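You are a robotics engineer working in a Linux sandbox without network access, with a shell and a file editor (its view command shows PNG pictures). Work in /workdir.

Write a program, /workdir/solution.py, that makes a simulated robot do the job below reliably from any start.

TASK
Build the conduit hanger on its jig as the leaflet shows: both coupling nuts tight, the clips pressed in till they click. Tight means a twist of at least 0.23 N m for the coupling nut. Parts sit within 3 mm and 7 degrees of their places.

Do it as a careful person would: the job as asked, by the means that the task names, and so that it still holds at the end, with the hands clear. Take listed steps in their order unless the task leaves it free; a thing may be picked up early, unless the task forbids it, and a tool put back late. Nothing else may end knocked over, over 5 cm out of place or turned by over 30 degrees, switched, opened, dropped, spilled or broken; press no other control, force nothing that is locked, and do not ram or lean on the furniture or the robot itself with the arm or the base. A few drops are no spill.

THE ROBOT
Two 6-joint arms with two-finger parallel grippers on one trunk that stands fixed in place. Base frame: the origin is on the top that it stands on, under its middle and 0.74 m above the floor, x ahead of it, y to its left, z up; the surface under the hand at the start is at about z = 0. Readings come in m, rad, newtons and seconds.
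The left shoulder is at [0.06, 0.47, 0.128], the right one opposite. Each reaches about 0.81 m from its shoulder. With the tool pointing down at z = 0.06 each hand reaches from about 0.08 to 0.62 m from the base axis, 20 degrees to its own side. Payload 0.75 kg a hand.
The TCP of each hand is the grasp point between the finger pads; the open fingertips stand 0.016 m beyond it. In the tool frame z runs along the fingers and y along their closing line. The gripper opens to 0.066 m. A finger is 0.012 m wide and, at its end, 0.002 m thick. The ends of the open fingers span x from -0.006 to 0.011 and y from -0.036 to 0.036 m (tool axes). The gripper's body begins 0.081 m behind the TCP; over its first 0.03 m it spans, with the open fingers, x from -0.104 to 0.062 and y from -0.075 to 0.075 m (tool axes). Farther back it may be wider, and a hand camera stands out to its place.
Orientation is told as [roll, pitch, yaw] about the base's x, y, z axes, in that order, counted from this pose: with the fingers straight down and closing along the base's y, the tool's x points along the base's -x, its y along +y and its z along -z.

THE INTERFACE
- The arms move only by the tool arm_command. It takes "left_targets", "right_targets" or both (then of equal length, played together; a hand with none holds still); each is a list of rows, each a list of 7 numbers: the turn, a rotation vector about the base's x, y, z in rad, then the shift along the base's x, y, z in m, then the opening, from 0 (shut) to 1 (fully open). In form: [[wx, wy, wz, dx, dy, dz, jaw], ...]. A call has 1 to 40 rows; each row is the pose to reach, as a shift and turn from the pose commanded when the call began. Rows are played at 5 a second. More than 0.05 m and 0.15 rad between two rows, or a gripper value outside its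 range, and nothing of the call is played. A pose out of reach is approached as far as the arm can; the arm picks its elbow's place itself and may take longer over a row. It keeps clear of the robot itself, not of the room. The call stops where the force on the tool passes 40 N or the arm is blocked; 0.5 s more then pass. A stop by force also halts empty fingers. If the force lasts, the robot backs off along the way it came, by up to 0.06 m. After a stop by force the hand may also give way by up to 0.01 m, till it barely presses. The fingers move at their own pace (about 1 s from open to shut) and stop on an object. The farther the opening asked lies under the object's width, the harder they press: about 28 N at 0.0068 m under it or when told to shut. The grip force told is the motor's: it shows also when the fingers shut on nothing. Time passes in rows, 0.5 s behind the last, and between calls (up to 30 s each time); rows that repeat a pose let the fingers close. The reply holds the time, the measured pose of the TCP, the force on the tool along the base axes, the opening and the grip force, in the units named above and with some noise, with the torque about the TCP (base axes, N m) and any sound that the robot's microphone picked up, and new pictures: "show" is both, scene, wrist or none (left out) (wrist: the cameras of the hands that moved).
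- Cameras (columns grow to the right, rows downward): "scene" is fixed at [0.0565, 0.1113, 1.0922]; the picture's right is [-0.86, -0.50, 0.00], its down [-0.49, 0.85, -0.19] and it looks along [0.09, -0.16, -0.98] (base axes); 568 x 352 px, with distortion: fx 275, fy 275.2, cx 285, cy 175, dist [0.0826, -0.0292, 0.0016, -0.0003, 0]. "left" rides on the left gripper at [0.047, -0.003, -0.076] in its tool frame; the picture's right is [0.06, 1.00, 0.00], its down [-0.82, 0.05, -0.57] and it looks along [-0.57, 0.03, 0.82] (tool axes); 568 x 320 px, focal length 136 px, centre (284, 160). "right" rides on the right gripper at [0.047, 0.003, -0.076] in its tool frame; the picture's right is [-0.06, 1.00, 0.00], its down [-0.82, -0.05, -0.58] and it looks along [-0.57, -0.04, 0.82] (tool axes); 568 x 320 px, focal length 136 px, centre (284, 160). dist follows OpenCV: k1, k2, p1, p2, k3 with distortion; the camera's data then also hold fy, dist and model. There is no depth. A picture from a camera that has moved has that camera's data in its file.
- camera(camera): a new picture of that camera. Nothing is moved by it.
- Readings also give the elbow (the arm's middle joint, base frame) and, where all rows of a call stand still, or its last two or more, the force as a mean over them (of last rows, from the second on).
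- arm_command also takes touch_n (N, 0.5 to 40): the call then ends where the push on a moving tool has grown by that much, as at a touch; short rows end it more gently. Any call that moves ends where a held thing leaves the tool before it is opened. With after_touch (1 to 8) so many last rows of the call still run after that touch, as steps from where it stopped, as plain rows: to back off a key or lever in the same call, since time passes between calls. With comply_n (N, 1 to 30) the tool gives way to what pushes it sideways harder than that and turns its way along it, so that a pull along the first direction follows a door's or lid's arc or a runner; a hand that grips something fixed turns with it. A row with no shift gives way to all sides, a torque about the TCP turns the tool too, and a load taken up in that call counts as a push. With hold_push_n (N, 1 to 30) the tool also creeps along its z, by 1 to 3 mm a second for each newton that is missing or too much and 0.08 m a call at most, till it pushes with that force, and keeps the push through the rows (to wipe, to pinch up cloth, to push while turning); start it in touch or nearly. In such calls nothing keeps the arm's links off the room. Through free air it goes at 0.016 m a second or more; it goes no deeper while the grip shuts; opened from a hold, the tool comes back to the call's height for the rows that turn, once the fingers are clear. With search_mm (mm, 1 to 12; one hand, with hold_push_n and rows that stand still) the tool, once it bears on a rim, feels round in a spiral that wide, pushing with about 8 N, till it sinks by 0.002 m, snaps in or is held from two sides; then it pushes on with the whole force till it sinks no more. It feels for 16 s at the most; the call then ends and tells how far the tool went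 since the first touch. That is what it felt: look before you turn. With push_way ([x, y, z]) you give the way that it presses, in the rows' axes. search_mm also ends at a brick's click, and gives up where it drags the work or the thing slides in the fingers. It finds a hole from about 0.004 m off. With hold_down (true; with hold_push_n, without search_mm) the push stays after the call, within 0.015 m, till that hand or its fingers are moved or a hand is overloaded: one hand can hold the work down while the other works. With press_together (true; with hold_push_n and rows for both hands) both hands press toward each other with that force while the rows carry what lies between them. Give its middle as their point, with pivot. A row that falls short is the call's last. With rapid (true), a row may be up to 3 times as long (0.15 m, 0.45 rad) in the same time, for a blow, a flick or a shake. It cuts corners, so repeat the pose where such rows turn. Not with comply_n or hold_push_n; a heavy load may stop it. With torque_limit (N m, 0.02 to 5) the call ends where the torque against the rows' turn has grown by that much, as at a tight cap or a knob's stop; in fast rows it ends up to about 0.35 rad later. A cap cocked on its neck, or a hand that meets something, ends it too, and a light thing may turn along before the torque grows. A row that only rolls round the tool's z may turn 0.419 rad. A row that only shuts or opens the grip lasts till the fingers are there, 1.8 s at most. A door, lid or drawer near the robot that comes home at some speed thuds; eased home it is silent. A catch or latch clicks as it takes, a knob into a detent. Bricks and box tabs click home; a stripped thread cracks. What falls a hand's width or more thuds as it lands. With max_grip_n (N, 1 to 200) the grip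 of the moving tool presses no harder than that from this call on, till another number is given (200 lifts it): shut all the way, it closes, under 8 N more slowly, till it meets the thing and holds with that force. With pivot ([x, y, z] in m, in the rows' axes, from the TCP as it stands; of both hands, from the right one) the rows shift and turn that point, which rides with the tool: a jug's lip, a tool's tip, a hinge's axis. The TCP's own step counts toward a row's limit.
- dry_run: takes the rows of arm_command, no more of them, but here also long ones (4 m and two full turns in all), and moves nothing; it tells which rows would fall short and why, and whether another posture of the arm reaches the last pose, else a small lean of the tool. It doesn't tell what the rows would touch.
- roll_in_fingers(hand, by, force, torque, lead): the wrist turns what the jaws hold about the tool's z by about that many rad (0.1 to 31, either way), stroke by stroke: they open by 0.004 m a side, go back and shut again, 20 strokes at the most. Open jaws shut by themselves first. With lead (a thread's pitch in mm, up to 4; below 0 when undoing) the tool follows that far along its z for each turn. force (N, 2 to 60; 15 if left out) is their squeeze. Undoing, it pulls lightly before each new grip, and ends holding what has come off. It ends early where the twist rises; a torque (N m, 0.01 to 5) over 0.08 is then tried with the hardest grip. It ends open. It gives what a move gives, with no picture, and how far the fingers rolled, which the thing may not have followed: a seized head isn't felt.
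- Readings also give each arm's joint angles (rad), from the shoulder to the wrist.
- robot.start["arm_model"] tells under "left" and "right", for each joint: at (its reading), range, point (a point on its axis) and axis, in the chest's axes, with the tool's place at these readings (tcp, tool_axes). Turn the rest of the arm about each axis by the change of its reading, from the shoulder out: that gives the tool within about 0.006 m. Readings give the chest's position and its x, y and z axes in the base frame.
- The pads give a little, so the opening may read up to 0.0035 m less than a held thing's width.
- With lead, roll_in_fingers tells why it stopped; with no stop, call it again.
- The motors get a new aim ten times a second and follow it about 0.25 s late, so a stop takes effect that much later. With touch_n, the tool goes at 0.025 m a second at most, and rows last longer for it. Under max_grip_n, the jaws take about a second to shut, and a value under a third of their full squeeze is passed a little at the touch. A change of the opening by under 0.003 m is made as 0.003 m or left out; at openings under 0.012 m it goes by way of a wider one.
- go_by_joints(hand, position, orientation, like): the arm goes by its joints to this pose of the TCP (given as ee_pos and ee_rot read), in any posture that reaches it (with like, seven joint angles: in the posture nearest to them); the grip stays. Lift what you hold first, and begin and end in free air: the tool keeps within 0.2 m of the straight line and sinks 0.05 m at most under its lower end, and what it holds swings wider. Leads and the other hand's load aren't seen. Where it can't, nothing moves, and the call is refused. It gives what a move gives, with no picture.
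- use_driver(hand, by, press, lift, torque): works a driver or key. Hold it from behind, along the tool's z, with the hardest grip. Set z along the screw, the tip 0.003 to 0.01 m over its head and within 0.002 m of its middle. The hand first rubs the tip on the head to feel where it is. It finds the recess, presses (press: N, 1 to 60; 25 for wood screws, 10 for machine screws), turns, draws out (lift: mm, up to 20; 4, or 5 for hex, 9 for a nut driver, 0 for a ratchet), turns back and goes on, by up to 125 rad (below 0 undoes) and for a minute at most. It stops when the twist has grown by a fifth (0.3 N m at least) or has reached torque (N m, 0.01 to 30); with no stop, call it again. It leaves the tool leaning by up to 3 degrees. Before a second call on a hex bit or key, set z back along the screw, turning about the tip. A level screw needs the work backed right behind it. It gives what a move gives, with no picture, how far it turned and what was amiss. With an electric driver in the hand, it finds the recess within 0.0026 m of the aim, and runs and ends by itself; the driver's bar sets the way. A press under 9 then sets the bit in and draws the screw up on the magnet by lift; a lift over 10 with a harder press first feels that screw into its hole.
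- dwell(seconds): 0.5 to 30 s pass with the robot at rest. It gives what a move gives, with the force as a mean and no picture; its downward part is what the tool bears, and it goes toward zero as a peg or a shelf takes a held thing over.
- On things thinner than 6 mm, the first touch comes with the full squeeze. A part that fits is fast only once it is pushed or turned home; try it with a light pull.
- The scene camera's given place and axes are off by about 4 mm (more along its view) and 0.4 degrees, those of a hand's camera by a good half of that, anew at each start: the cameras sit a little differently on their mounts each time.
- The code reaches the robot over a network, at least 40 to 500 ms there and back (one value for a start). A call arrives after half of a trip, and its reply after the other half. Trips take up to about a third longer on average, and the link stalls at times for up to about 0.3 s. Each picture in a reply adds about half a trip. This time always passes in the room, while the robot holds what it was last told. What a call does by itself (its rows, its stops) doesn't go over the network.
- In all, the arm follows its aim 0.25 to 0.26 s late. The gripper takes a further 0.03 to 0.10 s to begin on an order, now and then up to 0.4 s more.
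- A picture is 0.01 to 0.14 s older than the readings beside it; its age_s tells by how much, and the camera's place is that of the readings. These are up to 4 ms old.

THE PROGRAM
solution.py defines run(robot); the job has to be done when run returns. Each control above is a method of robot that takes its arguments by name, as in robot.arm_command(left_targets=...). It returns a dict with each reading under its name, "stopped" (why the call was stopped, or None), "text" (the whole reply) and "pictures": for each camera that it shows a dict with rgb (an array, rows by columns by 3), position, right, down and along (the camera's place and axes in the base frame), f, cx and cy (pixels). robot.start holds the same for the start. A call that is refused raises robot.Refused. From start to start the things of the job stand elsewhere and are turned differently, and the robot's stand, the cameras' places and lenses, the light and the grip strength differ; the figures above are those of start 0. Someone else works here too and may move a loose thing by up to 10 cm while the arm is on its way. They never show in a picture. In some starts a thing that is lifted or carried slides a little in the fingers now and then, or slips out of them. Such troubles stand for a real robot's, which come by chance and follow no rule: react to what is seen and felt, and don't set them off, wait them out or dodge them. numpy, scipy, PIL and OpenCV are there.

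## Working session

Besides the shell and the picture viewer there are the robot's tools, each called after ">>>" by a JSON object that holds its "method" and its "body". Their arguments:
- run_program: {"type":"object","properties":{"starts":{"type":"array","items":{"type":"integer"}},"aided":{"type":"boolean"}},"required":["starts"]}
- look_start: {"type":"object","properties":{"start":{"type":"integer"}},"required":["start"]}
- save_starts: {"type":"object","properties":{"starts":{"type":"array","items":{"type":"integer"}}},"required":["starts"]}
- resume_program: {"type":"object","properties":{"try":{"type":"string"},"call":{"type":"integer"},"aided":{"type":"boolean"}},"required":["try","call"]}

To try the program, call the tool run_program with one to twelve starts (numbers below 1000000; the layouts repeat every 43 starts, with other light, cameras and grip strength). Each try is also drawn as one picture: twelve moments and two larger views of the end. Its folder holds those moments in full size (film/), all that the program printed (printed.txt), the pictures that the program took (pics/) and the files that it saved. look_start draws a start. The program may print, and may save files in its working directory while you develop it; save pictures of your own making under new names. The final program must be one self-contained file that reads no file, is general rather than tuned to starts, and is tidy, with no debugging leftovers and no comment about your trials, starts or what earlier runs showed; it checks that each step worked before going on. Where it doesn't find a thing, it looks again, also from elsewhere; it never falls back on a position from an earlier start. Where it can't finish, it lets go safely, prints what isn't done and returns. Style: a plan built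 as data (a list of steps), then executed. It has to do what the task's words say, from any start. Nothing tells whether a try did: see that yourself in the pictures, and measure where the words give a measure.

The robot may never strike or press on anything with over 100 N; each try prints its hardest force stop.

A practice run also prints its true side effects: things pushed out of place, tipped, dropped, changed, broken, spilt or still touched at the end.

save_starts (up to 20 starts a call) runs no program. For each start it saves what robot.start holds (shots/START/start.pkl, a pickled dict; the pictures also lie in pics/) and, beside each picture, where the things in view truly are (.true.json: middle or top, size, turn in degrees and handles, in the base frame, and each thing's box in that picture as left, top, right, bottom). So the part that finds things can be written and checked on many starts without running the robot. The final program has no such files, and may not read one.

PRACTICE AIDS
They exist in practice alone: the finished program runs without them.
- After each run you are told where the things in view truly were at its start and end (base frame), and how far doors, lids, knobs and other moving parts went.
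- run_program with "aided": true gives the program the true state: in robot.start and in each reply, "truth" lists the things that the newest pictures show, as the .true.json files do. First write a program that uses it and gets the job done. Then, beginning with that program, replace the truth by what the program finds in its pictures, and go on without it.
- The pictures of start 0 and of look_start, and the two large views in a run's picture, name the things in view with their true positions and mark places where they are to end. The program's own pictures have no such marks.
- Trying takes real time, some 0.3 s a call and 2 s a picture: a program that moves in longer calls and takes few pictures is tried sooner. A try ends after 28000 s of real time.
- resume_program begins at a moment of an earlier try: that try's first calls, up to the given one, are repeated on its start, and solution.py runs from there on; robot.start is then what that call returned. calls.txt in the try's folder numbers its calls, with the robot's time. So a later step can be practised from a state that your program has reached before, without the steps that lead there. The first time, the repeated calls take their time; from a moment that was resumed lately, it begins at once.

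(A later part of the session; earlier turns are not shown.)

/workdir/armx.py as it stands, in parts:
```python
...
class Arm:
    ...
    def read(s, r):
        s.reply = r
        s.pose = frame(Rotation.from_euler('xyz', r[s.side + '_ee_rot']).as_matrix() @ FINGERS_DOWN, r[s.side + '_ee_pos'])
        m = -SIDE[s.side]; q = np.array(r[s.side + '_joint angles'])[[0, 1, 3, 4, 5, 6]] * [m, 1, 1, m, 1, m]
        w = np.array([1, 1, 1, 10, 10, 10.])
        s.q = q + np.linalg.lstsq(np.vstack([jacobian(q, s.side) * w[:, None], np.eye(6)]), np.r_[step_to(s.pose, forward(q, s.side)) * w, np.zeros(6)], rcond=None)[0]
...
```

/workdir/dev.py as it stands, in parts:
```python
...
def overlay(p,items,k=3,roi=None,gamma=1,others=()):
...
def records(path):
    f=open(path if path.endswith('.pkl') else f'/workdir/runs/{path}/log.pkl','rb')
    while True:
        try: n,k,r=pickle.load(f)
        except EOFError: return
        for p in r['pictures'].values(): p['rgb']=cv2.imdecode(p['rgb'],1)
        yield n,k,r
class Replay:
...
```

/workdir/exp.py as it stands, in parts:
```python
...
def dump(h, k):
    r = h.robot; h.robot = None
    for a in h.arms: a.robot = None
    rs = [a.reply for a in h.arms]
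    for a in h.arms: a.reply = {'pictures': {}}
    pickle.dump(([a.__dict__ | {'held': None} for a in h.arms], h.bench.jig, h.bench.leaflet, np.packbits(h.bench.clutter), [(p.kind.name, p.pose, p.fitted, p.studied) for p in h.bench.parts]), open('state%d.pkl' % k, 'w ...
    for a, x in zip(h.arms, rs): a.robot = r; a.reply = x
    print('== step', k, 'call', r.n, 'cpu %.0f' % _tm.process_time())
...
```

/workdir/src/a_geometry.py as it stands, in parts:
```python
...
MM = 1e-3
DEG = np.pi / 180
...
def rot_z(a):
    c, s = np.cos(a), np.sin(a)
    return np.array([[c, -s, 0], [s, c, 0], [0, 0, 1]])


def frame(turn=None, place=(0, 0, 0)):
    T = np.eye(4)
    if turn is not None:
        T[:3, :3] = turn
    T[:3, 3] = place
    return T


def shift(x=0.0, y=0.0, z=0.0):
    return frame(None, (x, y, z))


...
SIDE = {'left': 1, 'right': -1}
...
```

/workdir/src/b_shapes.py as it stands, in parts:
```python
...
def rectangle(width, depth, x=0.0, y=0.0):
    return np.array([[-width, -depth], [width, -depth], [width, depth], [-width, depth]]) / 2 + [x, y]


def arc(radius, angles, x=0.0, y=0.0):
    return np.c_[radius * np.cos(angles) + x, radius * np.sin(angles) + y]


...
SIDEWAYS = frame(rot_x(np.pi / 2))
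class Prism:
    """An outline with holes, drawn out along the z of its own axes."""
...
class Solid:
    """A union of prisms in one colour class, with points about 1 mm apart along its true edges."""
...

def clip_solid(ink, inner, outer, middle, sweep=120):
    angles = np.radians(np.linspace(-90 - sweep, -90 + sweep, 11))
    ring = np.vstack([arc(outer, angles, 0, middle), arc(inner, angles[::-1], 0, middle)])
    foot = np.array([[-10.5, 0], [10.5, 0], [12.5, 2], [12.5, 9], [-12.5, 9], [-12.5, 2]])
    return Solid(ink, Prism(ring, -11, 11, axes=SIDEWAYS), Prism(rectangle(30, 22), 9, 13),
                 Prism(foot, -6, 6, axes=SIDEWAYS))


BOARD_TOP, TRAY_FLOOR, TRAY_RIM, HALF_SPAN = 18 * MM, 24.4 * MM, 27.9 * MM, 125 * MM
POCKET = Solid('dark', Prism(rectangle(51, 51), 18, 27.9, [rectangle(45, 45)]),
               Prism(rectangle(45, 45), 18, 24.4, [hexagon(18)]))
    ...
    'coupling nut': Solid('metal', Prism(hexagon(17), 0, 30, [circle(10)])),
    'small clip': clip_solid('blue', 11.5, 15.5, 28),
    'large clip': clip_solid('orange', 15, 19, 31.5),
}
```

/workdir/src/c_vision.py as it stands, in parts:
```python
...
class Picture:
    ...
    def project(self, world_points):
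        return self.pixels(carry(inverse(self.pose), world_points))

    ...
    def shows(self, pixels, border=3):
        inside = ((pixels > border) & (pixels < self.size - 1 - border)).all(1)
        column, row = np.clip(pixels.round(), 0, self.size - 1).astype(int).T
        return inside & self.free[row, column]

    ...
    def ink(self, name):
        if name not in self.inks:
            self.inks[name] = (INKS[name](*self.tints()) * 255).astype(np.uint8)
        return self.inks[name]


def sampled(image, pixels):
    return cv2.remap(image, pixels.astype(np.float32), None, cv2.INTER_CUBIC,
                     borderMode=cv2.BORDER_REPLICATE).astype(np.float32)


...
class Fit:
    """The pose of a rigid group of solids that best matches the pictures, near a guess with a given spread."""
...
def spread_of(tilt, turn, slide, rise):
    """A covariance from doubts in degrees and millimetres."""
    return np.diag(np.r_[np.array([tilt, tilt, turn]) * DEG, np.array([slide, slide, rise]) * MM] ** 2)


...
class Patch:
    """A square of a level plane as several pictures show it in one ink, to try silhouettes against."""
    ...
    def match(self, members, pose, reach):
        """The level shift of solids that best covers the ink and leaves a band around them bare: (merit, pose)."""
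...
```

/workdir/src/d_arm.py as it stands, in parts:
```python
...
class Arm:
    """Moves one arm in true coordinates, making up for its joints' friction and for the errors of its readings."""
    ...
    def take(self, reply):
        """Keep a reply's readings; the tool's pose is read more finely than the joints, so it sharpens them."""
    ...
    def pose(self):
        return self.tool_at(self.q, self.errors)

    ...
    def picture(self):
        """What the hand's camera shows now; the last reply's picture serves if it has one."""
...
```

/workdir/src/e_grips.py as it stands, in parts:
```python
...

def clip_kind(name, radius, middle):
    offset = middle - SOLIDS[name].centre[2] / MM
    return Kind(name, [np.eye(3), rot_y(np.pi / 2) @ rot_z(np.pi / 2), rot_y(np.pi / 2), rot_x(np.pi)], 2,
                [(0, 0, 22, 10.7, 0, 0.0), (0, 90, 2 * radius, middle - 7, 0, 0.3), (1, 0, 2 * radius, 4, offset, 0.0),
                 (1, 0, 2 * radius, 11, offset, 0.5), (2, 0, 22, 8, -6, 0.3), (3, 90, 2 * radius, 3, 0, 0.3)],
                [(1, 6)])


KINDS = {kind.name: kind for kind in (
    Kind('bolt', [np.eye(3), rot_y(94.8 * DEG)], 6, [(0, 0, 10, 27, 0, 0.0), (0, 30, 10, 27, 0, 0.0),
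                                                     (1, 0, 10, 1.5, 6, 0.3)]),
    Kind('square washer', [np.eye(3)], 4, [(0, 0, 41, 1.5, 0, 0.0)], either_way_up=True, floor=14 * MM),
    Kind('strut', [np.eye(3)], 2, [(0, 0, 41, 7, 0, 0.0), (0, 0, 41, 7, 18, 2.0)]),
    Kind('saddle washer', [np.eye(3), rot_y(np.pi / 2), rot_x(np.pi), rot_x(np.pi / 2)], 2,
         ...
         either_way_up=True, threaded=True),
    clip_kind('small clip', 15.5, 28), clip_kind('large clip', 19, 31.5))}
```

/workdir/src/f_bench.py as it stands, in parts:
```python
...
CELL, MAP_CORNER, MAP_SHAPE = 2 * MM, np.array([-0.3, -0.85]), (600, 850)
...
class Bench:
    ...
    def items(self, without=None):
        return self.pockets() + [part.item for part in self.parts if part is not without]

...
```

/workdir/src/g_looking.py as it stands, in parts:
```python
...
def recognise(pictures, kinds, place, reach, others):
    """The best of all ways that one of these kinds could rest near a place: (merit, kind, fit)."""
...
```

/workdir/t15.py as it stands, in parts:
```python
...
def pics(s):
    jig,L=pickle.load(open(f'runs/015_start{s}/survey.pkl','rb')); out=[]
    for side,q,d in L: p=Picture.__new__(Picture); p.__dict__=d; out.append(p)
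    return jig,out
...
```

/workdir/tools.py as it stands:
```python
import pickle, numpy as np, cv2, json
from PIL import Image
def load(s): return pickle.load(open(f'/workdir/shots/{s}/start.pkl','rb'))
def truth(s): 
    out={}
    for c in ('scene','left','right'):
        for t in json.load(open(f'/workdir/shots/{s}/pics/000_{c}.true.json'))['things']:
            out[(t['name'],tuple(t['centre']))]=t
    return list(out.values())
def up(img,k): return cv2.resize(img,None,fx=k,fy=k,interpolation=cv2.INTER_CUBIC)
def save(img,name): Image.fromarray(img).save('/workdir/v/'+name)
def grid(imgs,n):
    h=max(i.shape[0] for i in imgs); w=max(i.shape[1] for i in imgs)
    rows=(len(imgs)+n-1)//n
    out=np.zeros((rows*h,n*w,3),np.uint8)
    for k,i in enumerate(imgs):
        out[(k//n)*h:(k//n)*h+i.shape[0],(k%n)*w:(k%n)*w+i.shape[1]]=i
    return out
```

```bash
cd /workdir
cat > t19.py <<'E'
from dev import *
ims=[]
for i,(n,k,r) in enumerate(records('018_start0')):
    if i>99 and r['pictures']:
        for c,p in r['pictures'].items():
            ims.append((i,c,p['rgb']))
print([(i,c) for i,c,_ in ims])
sel=[im for i,c,im in ims if i in (100,101,102,107,109,110,115,116,126)]
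save(grid([up(im[20:260,124:444],1.6) for im in sel],3),'clips')
E
grep -n "def " tools.py; python t19.py
```

```text
3:def load(s): return pickle.load(open(f'/workdir/shots/{s}/start.pkl','rb'))
4:def truth(s): 
10:def up(img,k): return cv2.resize(img,None,fx=k,fy=k,interpolation=cv2.INTER_CUBIC)
11:def save(img,name): Image.fromarray(img).save('/workdir/v/'+name)
12:def grid(imgs,n):
[(100, 'right'), (101, 'right'), (102, 'right'), (106, 'right'), (109, 'right'), (111, 'left'), (115, 'left'), (116, 'left'), (118, 'left'), (119, 'left'), (120, 'left'), (121, 'left'), (122, 'left'), (123, 'left'), (126, 'left')]Traceback (most recent call last):
    format = EXTENSION[ext]
             ~~~~~~~~~^^^^^
KeyError: ''

The above exception was the direct cause of the following exception:

Traceback (most recent call last):
  File "/workdir/t19.py", line 9, in <module>
    save(grid([up(im[20:260,124:444],1.6) for im in sel],3),'clips')
    ~~~~^^^^^^^^^^^^^^^^^^^^^^^^^^^^^^^^^^^^^^^^^^^^^^^^^^^^^^^^^^^^
  File "/workdir/tools.py", line 11, in save
    def save(img,name): Image.fromarray(img).save('/workdir/v/'+name)
                        ~~~~~~~~~~~~~~~~~~~~~~~~~^^^^^^^^^^^^^^^^^^^^
ValueError: unknown file extension: 
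```

```bash
cd /workdir; sed -i "s/'clips')/'clips.png')/; s/(100,101,102,107,109,110,115,116,126)/(100,101,102,106,109,111,115,118,126)/; s/im\[20:260,124:444\],1.6/im[30:210,184:384],2.4/" t19.py; python t19.py >/dev/null
```

```text
(no output)
```

View /workdir/v/clips.png

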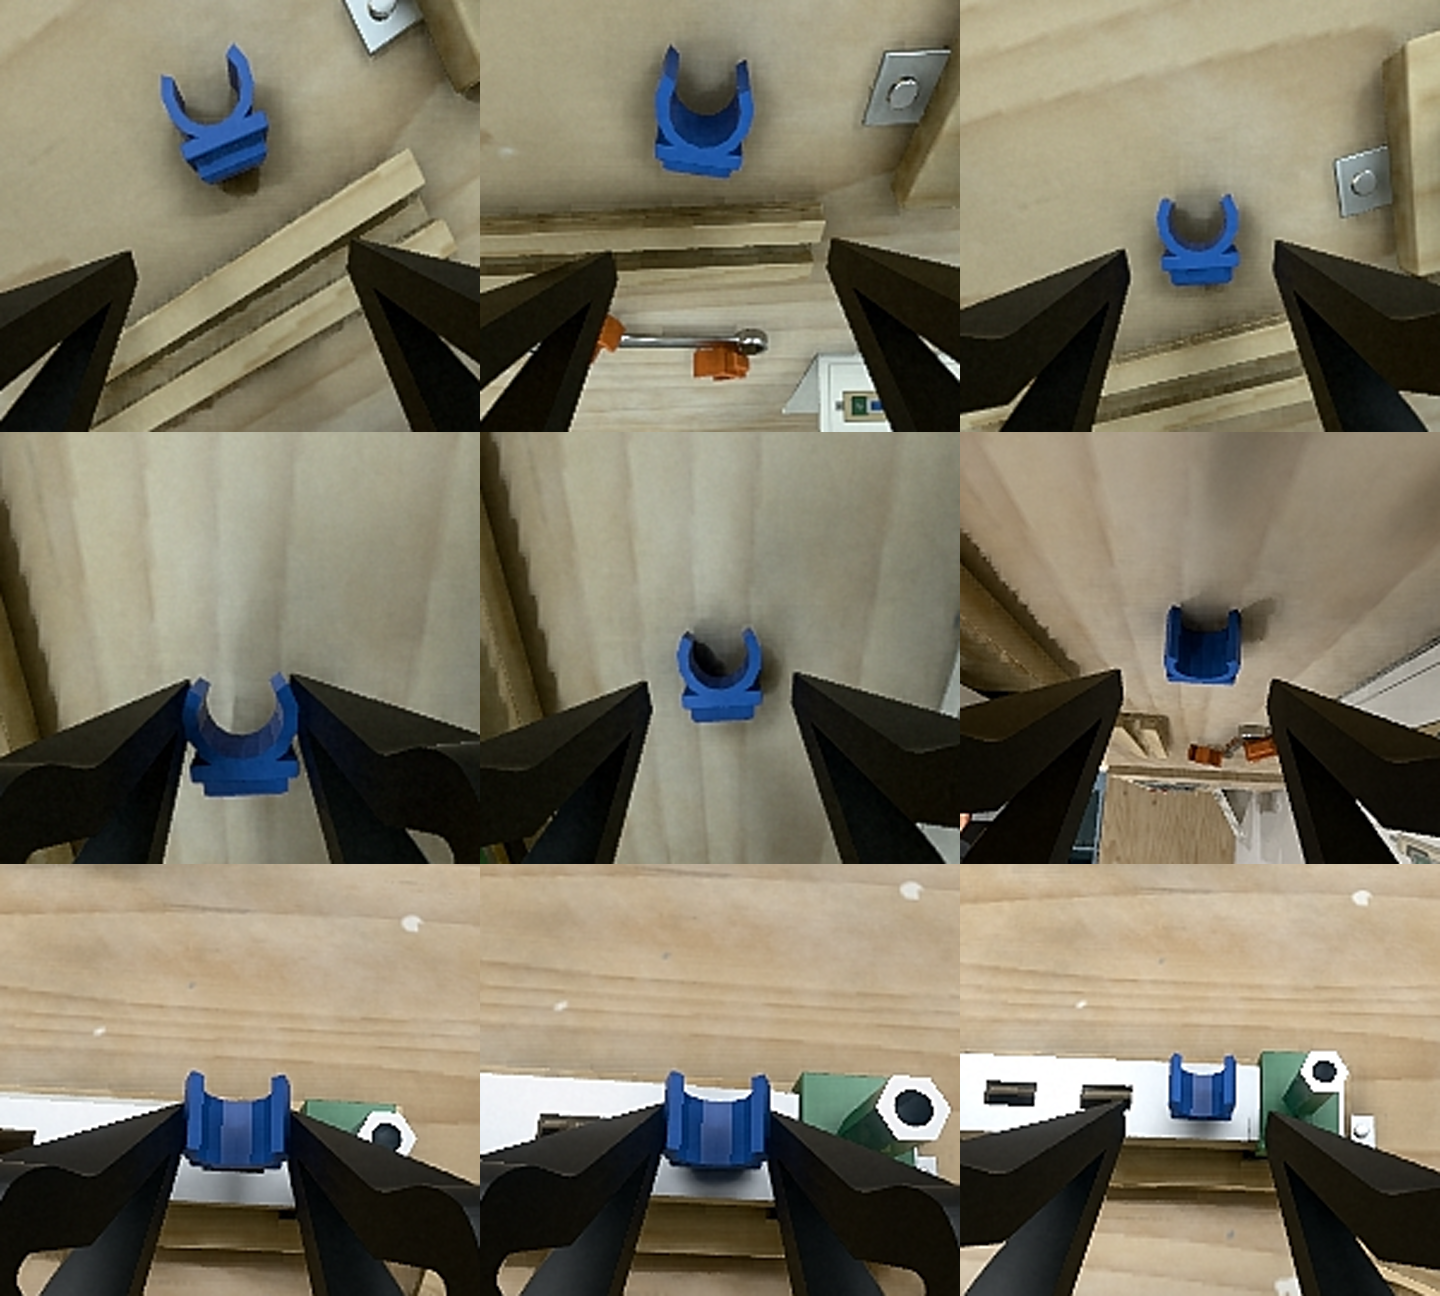

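```bash
cd /workdir; cat > t20.py <<'E'
from dev import *
arms,jig,leaflet,clutter,parts=pickle.load(open('runs/018_start0/state9.pkl','rb'))
A={}
for d in arms: a=Arm.__new__(Arm); a.__dict__=d; A[a.side]=a
P={};TR={}
for i,(n,k,r) in enumerate(records('018_start0')):
    if i>99 and r['pictures']:
        a=A[list(r['pictures'])[0]]; a.take(r); P[i]=a.picture(); TR[i]=[t for t in r['truth'] if t['name']=='small conduit clip']
pickle.dump({i:p.__dict__ for i,p in P.items()},open('clip_pics.pkl','wb'))
k=KINDS['small clip']; print(TR[100],TR[109])
def solid(v):
    inner,outer,middle,sweep,pw,pt,fw,fh,fd,d=v
    angles=np.radians(np.linspace(-90-sweep,-90+sweep,11)); ring=np.vstack([arc(outer,angles,0,middle),arc(inner,angles[::-1],0,middle)])
    return Solid('blue',Prism(ring,-d/2,d/2,axes=SIDEWAYS),Prism(rectangle(pw,d),fh,fh+pt),Prism(rectangle(fw,fd),0,fh))
v=np.array([12.5,15.5,27,125,30,3,26,9,13,22.]); sp=spread_of(2,2,1,1)
G={}
for i,c in ((100,(.277,-.209)),(101,(.277,-.209)),(102,(.277,-.209)),(109,(.4,-.002)),(111,(.4,-.002))): G[i]=recognise([P[i]],[k],np.array(c),.014,[])[2].pose
def score(v):
    s=solid(v); F={i:Fit([P[i]],[(s,np.eye(4))],G[i],sp) for i in G}; return np.mean([f.support for f in F.values()]),F
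best,F=score(v); print(best)
for st in (1,1,.5,.5,.25):
    for j in range(len(v)):
        for sg in (1,-1):
            w=v.copy(); w[j]+=sg*st*(5 if j==3 else 1)
            if w[1]!=15.5 and j==1 or j==9: continue
            b,f=score(w)
            if b>best: best,F,v=b,f,w; G={i:F[i].pose for i in G}; break
    print(best,v,[round(G[i][2,3]*1e3,1) for i in G],flush=True)
save(grid([overlay(P[i],[(solid(v),G[i])],6,70) for i in G],3),'o.png')
E
time python t20.py
```

```text
[{'name': 'small conduit clip', 'centre': [0.186, -0.386, 0.011], 'size': [0.031, 0.022, 0.036], 'yaw': -65.0, 'tilt': 90, 'foot_top_z': [0.0, 0.022]}, {'name': 'small conduit clip', 'centre': [0.283, -0.204, 0.011], 'size': [0.031, 0.022, 0.036], 'yaw': -102.0, 'tilt': 90, 'foot_top_z': [0.0, 0.022]}] [{'name': 'small conduit clip', 'centre': [0.186, -0.386, 0.011], 'size': [0.031, 0.022, 0.036], 'yaw': -65.0, 'tilt': 90, 'foot_top_z': [0.0, 0.022]}, {'name': 'small conduit clip', 'centre': [0.406, 0.003, 0.011], 'size': [0.031, 0.022, 0.036], 'yaw': -179.0, 'tilt': 90, 'foot_top_z': [0.0, 0.022]}]
0.413184555077377
0.5953217282075776 [ 11.5  15.5  26.  125.   31.    4.   25.    8.   12.   22. ] [np.float64(12.2), np.float64(12.1), np.float64(11.9), np.float64(11.9), np.float64(11.3)]
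0.6295288880007416 [ 11.5  15.5  26.  125.   31.    5.   26.    8.   11.   22. ] [np.float64(12.0), np.float64(12.0), np.float64(11.9), np.float64(12.0), np.float64(11.2)]
0.6409302965535745 [ 11.5  15.5  26.  125.   30.5   5.5  26.    8.   10.5  22. ] [np.float64(12.2), np.float64(12.4), np.float64(12.3), np.float64(12.4), np.float64(11.2)]
0.6453834811625445 [ 11.5  15.5  26.  125.   30.5   5.5  25.5   8.   10.   22. ] [np.float64(12.3), np.float64(12.6), np.float64(12.5), np.float64(12.6), np.float64(11.2)]
0.6489260562099715 [ 11.5   15.5   26.   123.75  30.5    5.5   25.5    8.    10.25  22.  ] [np.float64(12.4), np.float64(12.5), np.float64(12.6), np.float64(12.7), np.float64(11.2)]
real	0m24.317s
user	0m23.841s
sys	0m0.832s
```

View /workdir/v/o.png

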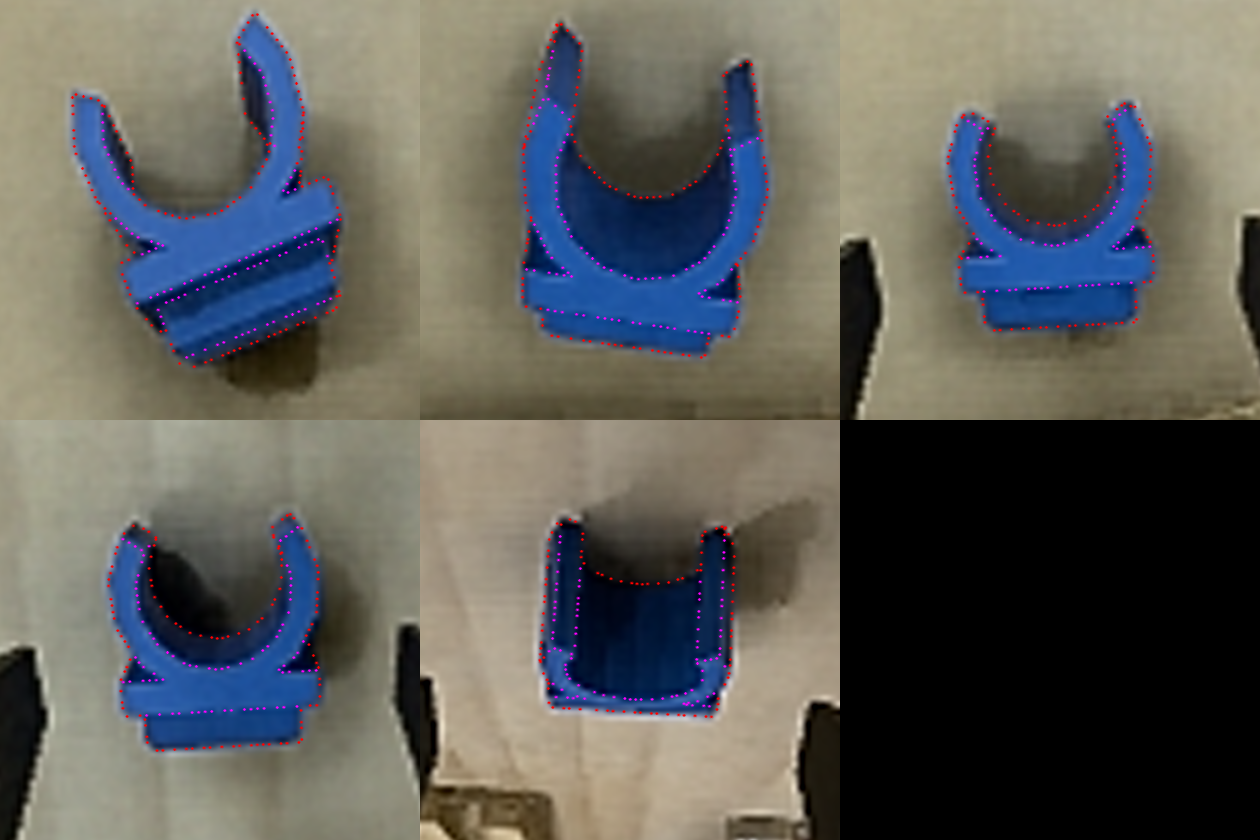

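```bash
cd /workdir; python - <<'E'
s=open('src/b_shapes.py').read()
a=s.index("def clip_solid"); b=s.index("BOARD_TOP, TRAY")
s=s[:a]+'''def clip_solid(ink, radius):
    angles, middle = np.radians(np.linspace(-217, 37, 11)), radius + 10.7
    ring = np.vstack([arc(radius + 0.1, angles, 0, middle), arc(radius - 3.9, angles[::-1], 0, middle)])
    return Solid(ink, Prism(ring, -11, 11, axes=SIDEWAYS), Prism(rectangle(30.5, 22), 8, 13.3),
                 Prism(rectangle(25.7, 11), 0, 8))


'''+s[b:]
s=s.replace("clip_solid('blue', 11.5, 15.5, 28)","clip_solid('blue', 15.5)").replace("clip_solid('orange', 15, 19, 31.5)","clip_solid('orange', 19)")
open('src/b_shapes.py','w').write(s)
s=open('src/e_grips.py').read()
s=s.replace('''def clip_kind(name, radius, middle):
    offset''','''def clip_kind(name, radius):
    middle = radius + 10.7
    offset''').replace("clip_kind('small clip', 15.5, 28), clip_kind('large clip', 19, 31.5)","clip_kind('small clip', 15.5), clip_kind('large clip', 19)").replace("(0, 0, 22, 10.7, 0, 0.0)","(0, 0, 22, 9.7, 0, 0.0)")
open('src/e_grips.py','w').write(s)
E
cat t15.py | head -30; ls runs/015_start*/ ; cat > t21.py <<'E'
from dev import *
for s in (0,3,5,8,14,23,30):
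    R=list(records('015_start%d'%s)); print(s,[(i,list(r['pictures'])[0][0]) for i,(n,k,r) in enumerate(R) if r['pictures']].__len__(), len(R))
E
python t21.py
```

```text
from dev import *
def ortho(pics,z=0,res=1.5e-3,x=(-.2,.7),y=(-.75,.75)):
    X,Y=np.meshgrid(np.arange(x[1],x[0],-res),np.arange(y[1],y[0],-res),indexing='ij'); P=np.c_[X.ravel(),Y.ravel(),np.full(X.size,z)]
    best=np.full(len(P),np.inf); out=np.zeros((len(P),3),np.uint8)
    for p in pics:
        c=carry(inverse(p.pose),P); u=p.pixels(c); ok=p.shows(u)&(c[:,2]>.02); d=np.linalg.norm(c,axis=1); k=ok&(d<best); best[k]=d[k]
        out[k]=sampled(p.rgb,u.reshape(*X.shape,2)).reshape(-1,3)[k].clip(0,255)
    return out.reshape(*X.shape,3)
def pics(s):
    jig,L=pickle.load(open(f'runs/015_start{s}/survey.pkl','rb')); out=[]
    for side,q,d in L: p=Picture.__new__(Picture); p.__dict__=d; out.append(p)
    return jig,out
if __name__=='__main__': save(ortho(pics(5)[1]),'a.png')
runs/015_start0/:
calls.txt
film
film.png
log.pkl
pics
printed.txt
solution.py

runs/015_start14/:
calls.txt
film
film.png
log.pkl
pics
printed.txt
solution.py

runs/015_start23/:
calls.txt
film
film.png
log.pkl
pics
printed.txt
solution.py
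survey.pkl

runs/015_start3/:
calls.txt
film
film.png
log.pkl
pics
printed.txt
solution.py

runs/015_start30/:
calls.txt
film
film.png
log.pkl
pics
printed.txt
solution.py
survey.pkl

runs/015_start43/:
calls.txt
film
film.png
log.pkl
pics
printed.txt
solution.py

runs/015_start5/:
calls.txt
film
film.png
log.pkl
pics
printed.txt
solution.py
survey.pkl

runs/015_start8/:
calls.txt
film
film.png
log.pkl
pics
printed.txt
solution.py
survey.pkl

runs/015_start86/:
boundary.pkl
calls.txt
film
film.png
log.pkl
pics
printed.txt
solution.py
0 34 38
3 34 38
5 32 36
8 34 38
14 20 24
23 32 36
30 34 38
```

```bash
cd /workdir; cat > t22.py <<'E'
from dev import *
import time
J=pickle.load(open('jigs.pkl','rb'))
POCKETS = [(POCKET, shift(x)) for x in (-HALF_SPAN, HALF_SPAN)]
def raw(run):
    r=Replay(run); A={s:Arm(r,s) for s in SIDE}; out=[]
    for n,k,x in r.it:
        for c in x['pictures']:
            if c in A: A[c].take(x); out.append((c,A[c].picture()))
    return out
def find_jig(pictures, near, reach, yaws):
    patch = Patch(pictures, 'dark', [*near[:2], TRAY_FLOOR], reach + 0.18, 4*MM)
    return max((patch.match(POCKETS, frame(rot_z(yaw), [*near[:2], 0]), reach) for yaw in yaws), key=lambda g: g[0])
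for s in (0,3,5,8,14,23,30):
    P=raw('015_start%d'%s)
    for side in SIDE:
        ps=[p for c,p in P if c==side][-10:]
        if len(ps)<10: print(s,side,len(ps))
        if not ps: continue
        t=time.time(); m,T=find_jig(ps[:5],(.27,0),.26,np.radians(np.arange(-180,0,6))); yaw=np.arctan2(T[1,0],T[0,0])
        print(s,side,'%.2f'%m,(T[:2,3]-J[s][:2])*1e3,yaw/DEG-J[s][2],'%.1fs'%(time.time()-t),end=' | ')
        for p in ps[:5]:
            m,G=find_jig([p],T[:3,3],.04,yaw+np.radians(np.arange(-9,10,3))); f=Fit([p],POCKETS,G,spread_of(2,1.5,4,6)); print('%.2f %.2f %d;'%(m,f.support,f.count),end=' ')
        print()
E
python t22.py
```

```text
0 left 0.51 [0. 0.] 0.0 1.2s | 0.63 0.57 178; 0.54 0.49 159; 0.65 0.73 401; 0.65 0.65 552; 0.01 0.00 0; 
0 right 0.50 [-4. 20.] 0.0 1.3s | 0.69 0.64 185; 0.54 0.49 140; 0.54 0.46 410; 0.53 0.68 492; 0.00 0.00 0; 
3 left 0.52 [-4.  4.] 0.0 1.2s | 0.57 0.49 184; 0.45 0.34 140; 0.57 0.46 410; 0.69 0.57 541; 0.00 0.00 0; 
3 right 0.44 [ 8. -4.] 0.0 1.3s | 0.55 0.43 179; 0.46 0.46 160; 0.55 0.54 411; 0.61 0.57 578; 0.00 0.03 21; 
5 left 0.47 [ -4. -12.] 0.0 1.2s | 0.54 0.36 312; 0.52 0.29 462; 0.56 0.39 591; 0.03 0.00 0; 0.00 0.00 0; 
5 right 0.42 [  0. -12.] 6.0 1.2s | 0.53 0.33 314; 0.47 0.32 436; 0.59 0.34 581; 0.20 0.06 183; 0.00 0.00 0; 
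8 left 0.43 [-4.  0.] 0.0 1.2s | 0.43 0.25 178; 0.34 0.27 163; 0.50 0.29 425; 0.63 0.39 573; 0.04 0.01 63; 
8 right 0.45 [4. 8.] 0.0 0.8s | 0.54 0.38 164; 0.40 0.38 171; 0.51 0.36 426; 0.54 0.47 380; 0.00 0.07 67; 
14 left 0.38 [4. 8.] 6.0 0.9s | 0.51 0.30 179; 0.44 0.34 160; 0.54 0.46 345; 0.52 0.55 626; 0.07 0.08 227; 
14 right 1
14 right 0.53 [36.  0.] -6.0 0.2s | 0.53 0.45 286; 
23 left 0.43 [20. 12.] 0.0 0.7s | 0.42 0.46 106; 0.54 0.55 339; 0.62 0.61 567; 0.07 0.13 114; 0.00 0.00 0; 
23 right 0.47 [8. 0.] 0.0 0.8s | 0.55 0.36 178; 0.52 0.48 315; 0.61 0.51 503; 0.28 0.29 98; 0.00 0.00 0; 
30 left 0.50 [12.  8.] 0.0 0.9s | 0.58 0.43 180; 0.48 0.29 158; 0.59 0.41 422; 0.64 0.43 550; 0.00 0.03 109; 
30 right 0.42 [-4.  8.] 0.0 0.7s | 0.64 0.59 184; 0.47 0.39 135; 0.58 0.53 409; 0.63 0.61 556; 0.06 0.08 100; 
```

```bash
cd /workdir; cat > t23.py <<'E'
from dev import *
from t15 import pics
PLACES = np.moveaxis(np.indices(MAP_SHAPE), 0, -1) * CELL + MAP_CORNER
def mosaic(pictures, paint, height):
    places = np.dstack([PLACES, np.full(MAP_SHAPE, height)]).reshape(-1, 3).astype(np.float32)
    total, weights = 0, 1e-3
    for picture in pictures:
        pixels, to_eye = picture.project(places), picture.pose[:3, 3] - places
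        weight = (picture.shows(pixels) * to_eye[:, 2] ** 2 / (to_eye ** 2).sum(1) ** 3).reshape(*MAP_SHAPE, 1)
        total = total + weight * sampled(paint(picture), pixels.reshape(*MAP_SHAPE, 2)).reshape(*MAP_SHAPE, -1); weights = weights + weight
    return total / weights, weights[..., 0]
def edges(p):
    l=np.log(cv2.GaussianBlur(p.rgb.astype(np.float32),(0,0),1.0)+20); return np.sqrt(sum(cv2.Sobel(l,-1,*d)**2 for d in((1,0),(0,1))).mean(2))/8
if __name__=='__main__':
  out=[]
  for s in (5,30):
    jig,P=pics(s); import time; t=time.time()
    M,W=mosaic(P,lambda p:np.dstack([p.ink('metal'),p.ink('yellow')|p.ink('orange'),p.ink('green')|p.ink('blue'),edges(p)]).astype(np.float32),.008); print(time.time()-t,np.percentile(W[150:400,200:650],[1,10,50,90]),np.percentile(M[200:380,250:600,3],[10,50,70,80,90]))
    a=M[...,:3].clip(0,255).astype(np.uint8); b=np.repeat((M[...,3:]*3000).clip(0,255).astype(np.uint8),3,2)
    out+=[x[520:90:-1,780:70:-1] for x in (a,b)]
  save(grid(out,2),'o.png')
E
python t23.py
```

```text
4.993774175643921 [ 55.08 180.99 456.36 681.91] [0.   0.01 0.03 0.05 0.09]
5.2731146812438965 [ 54.41 176.87 455.55 678.45] [0.01 0.02 0.03 0.05 0.09]
```

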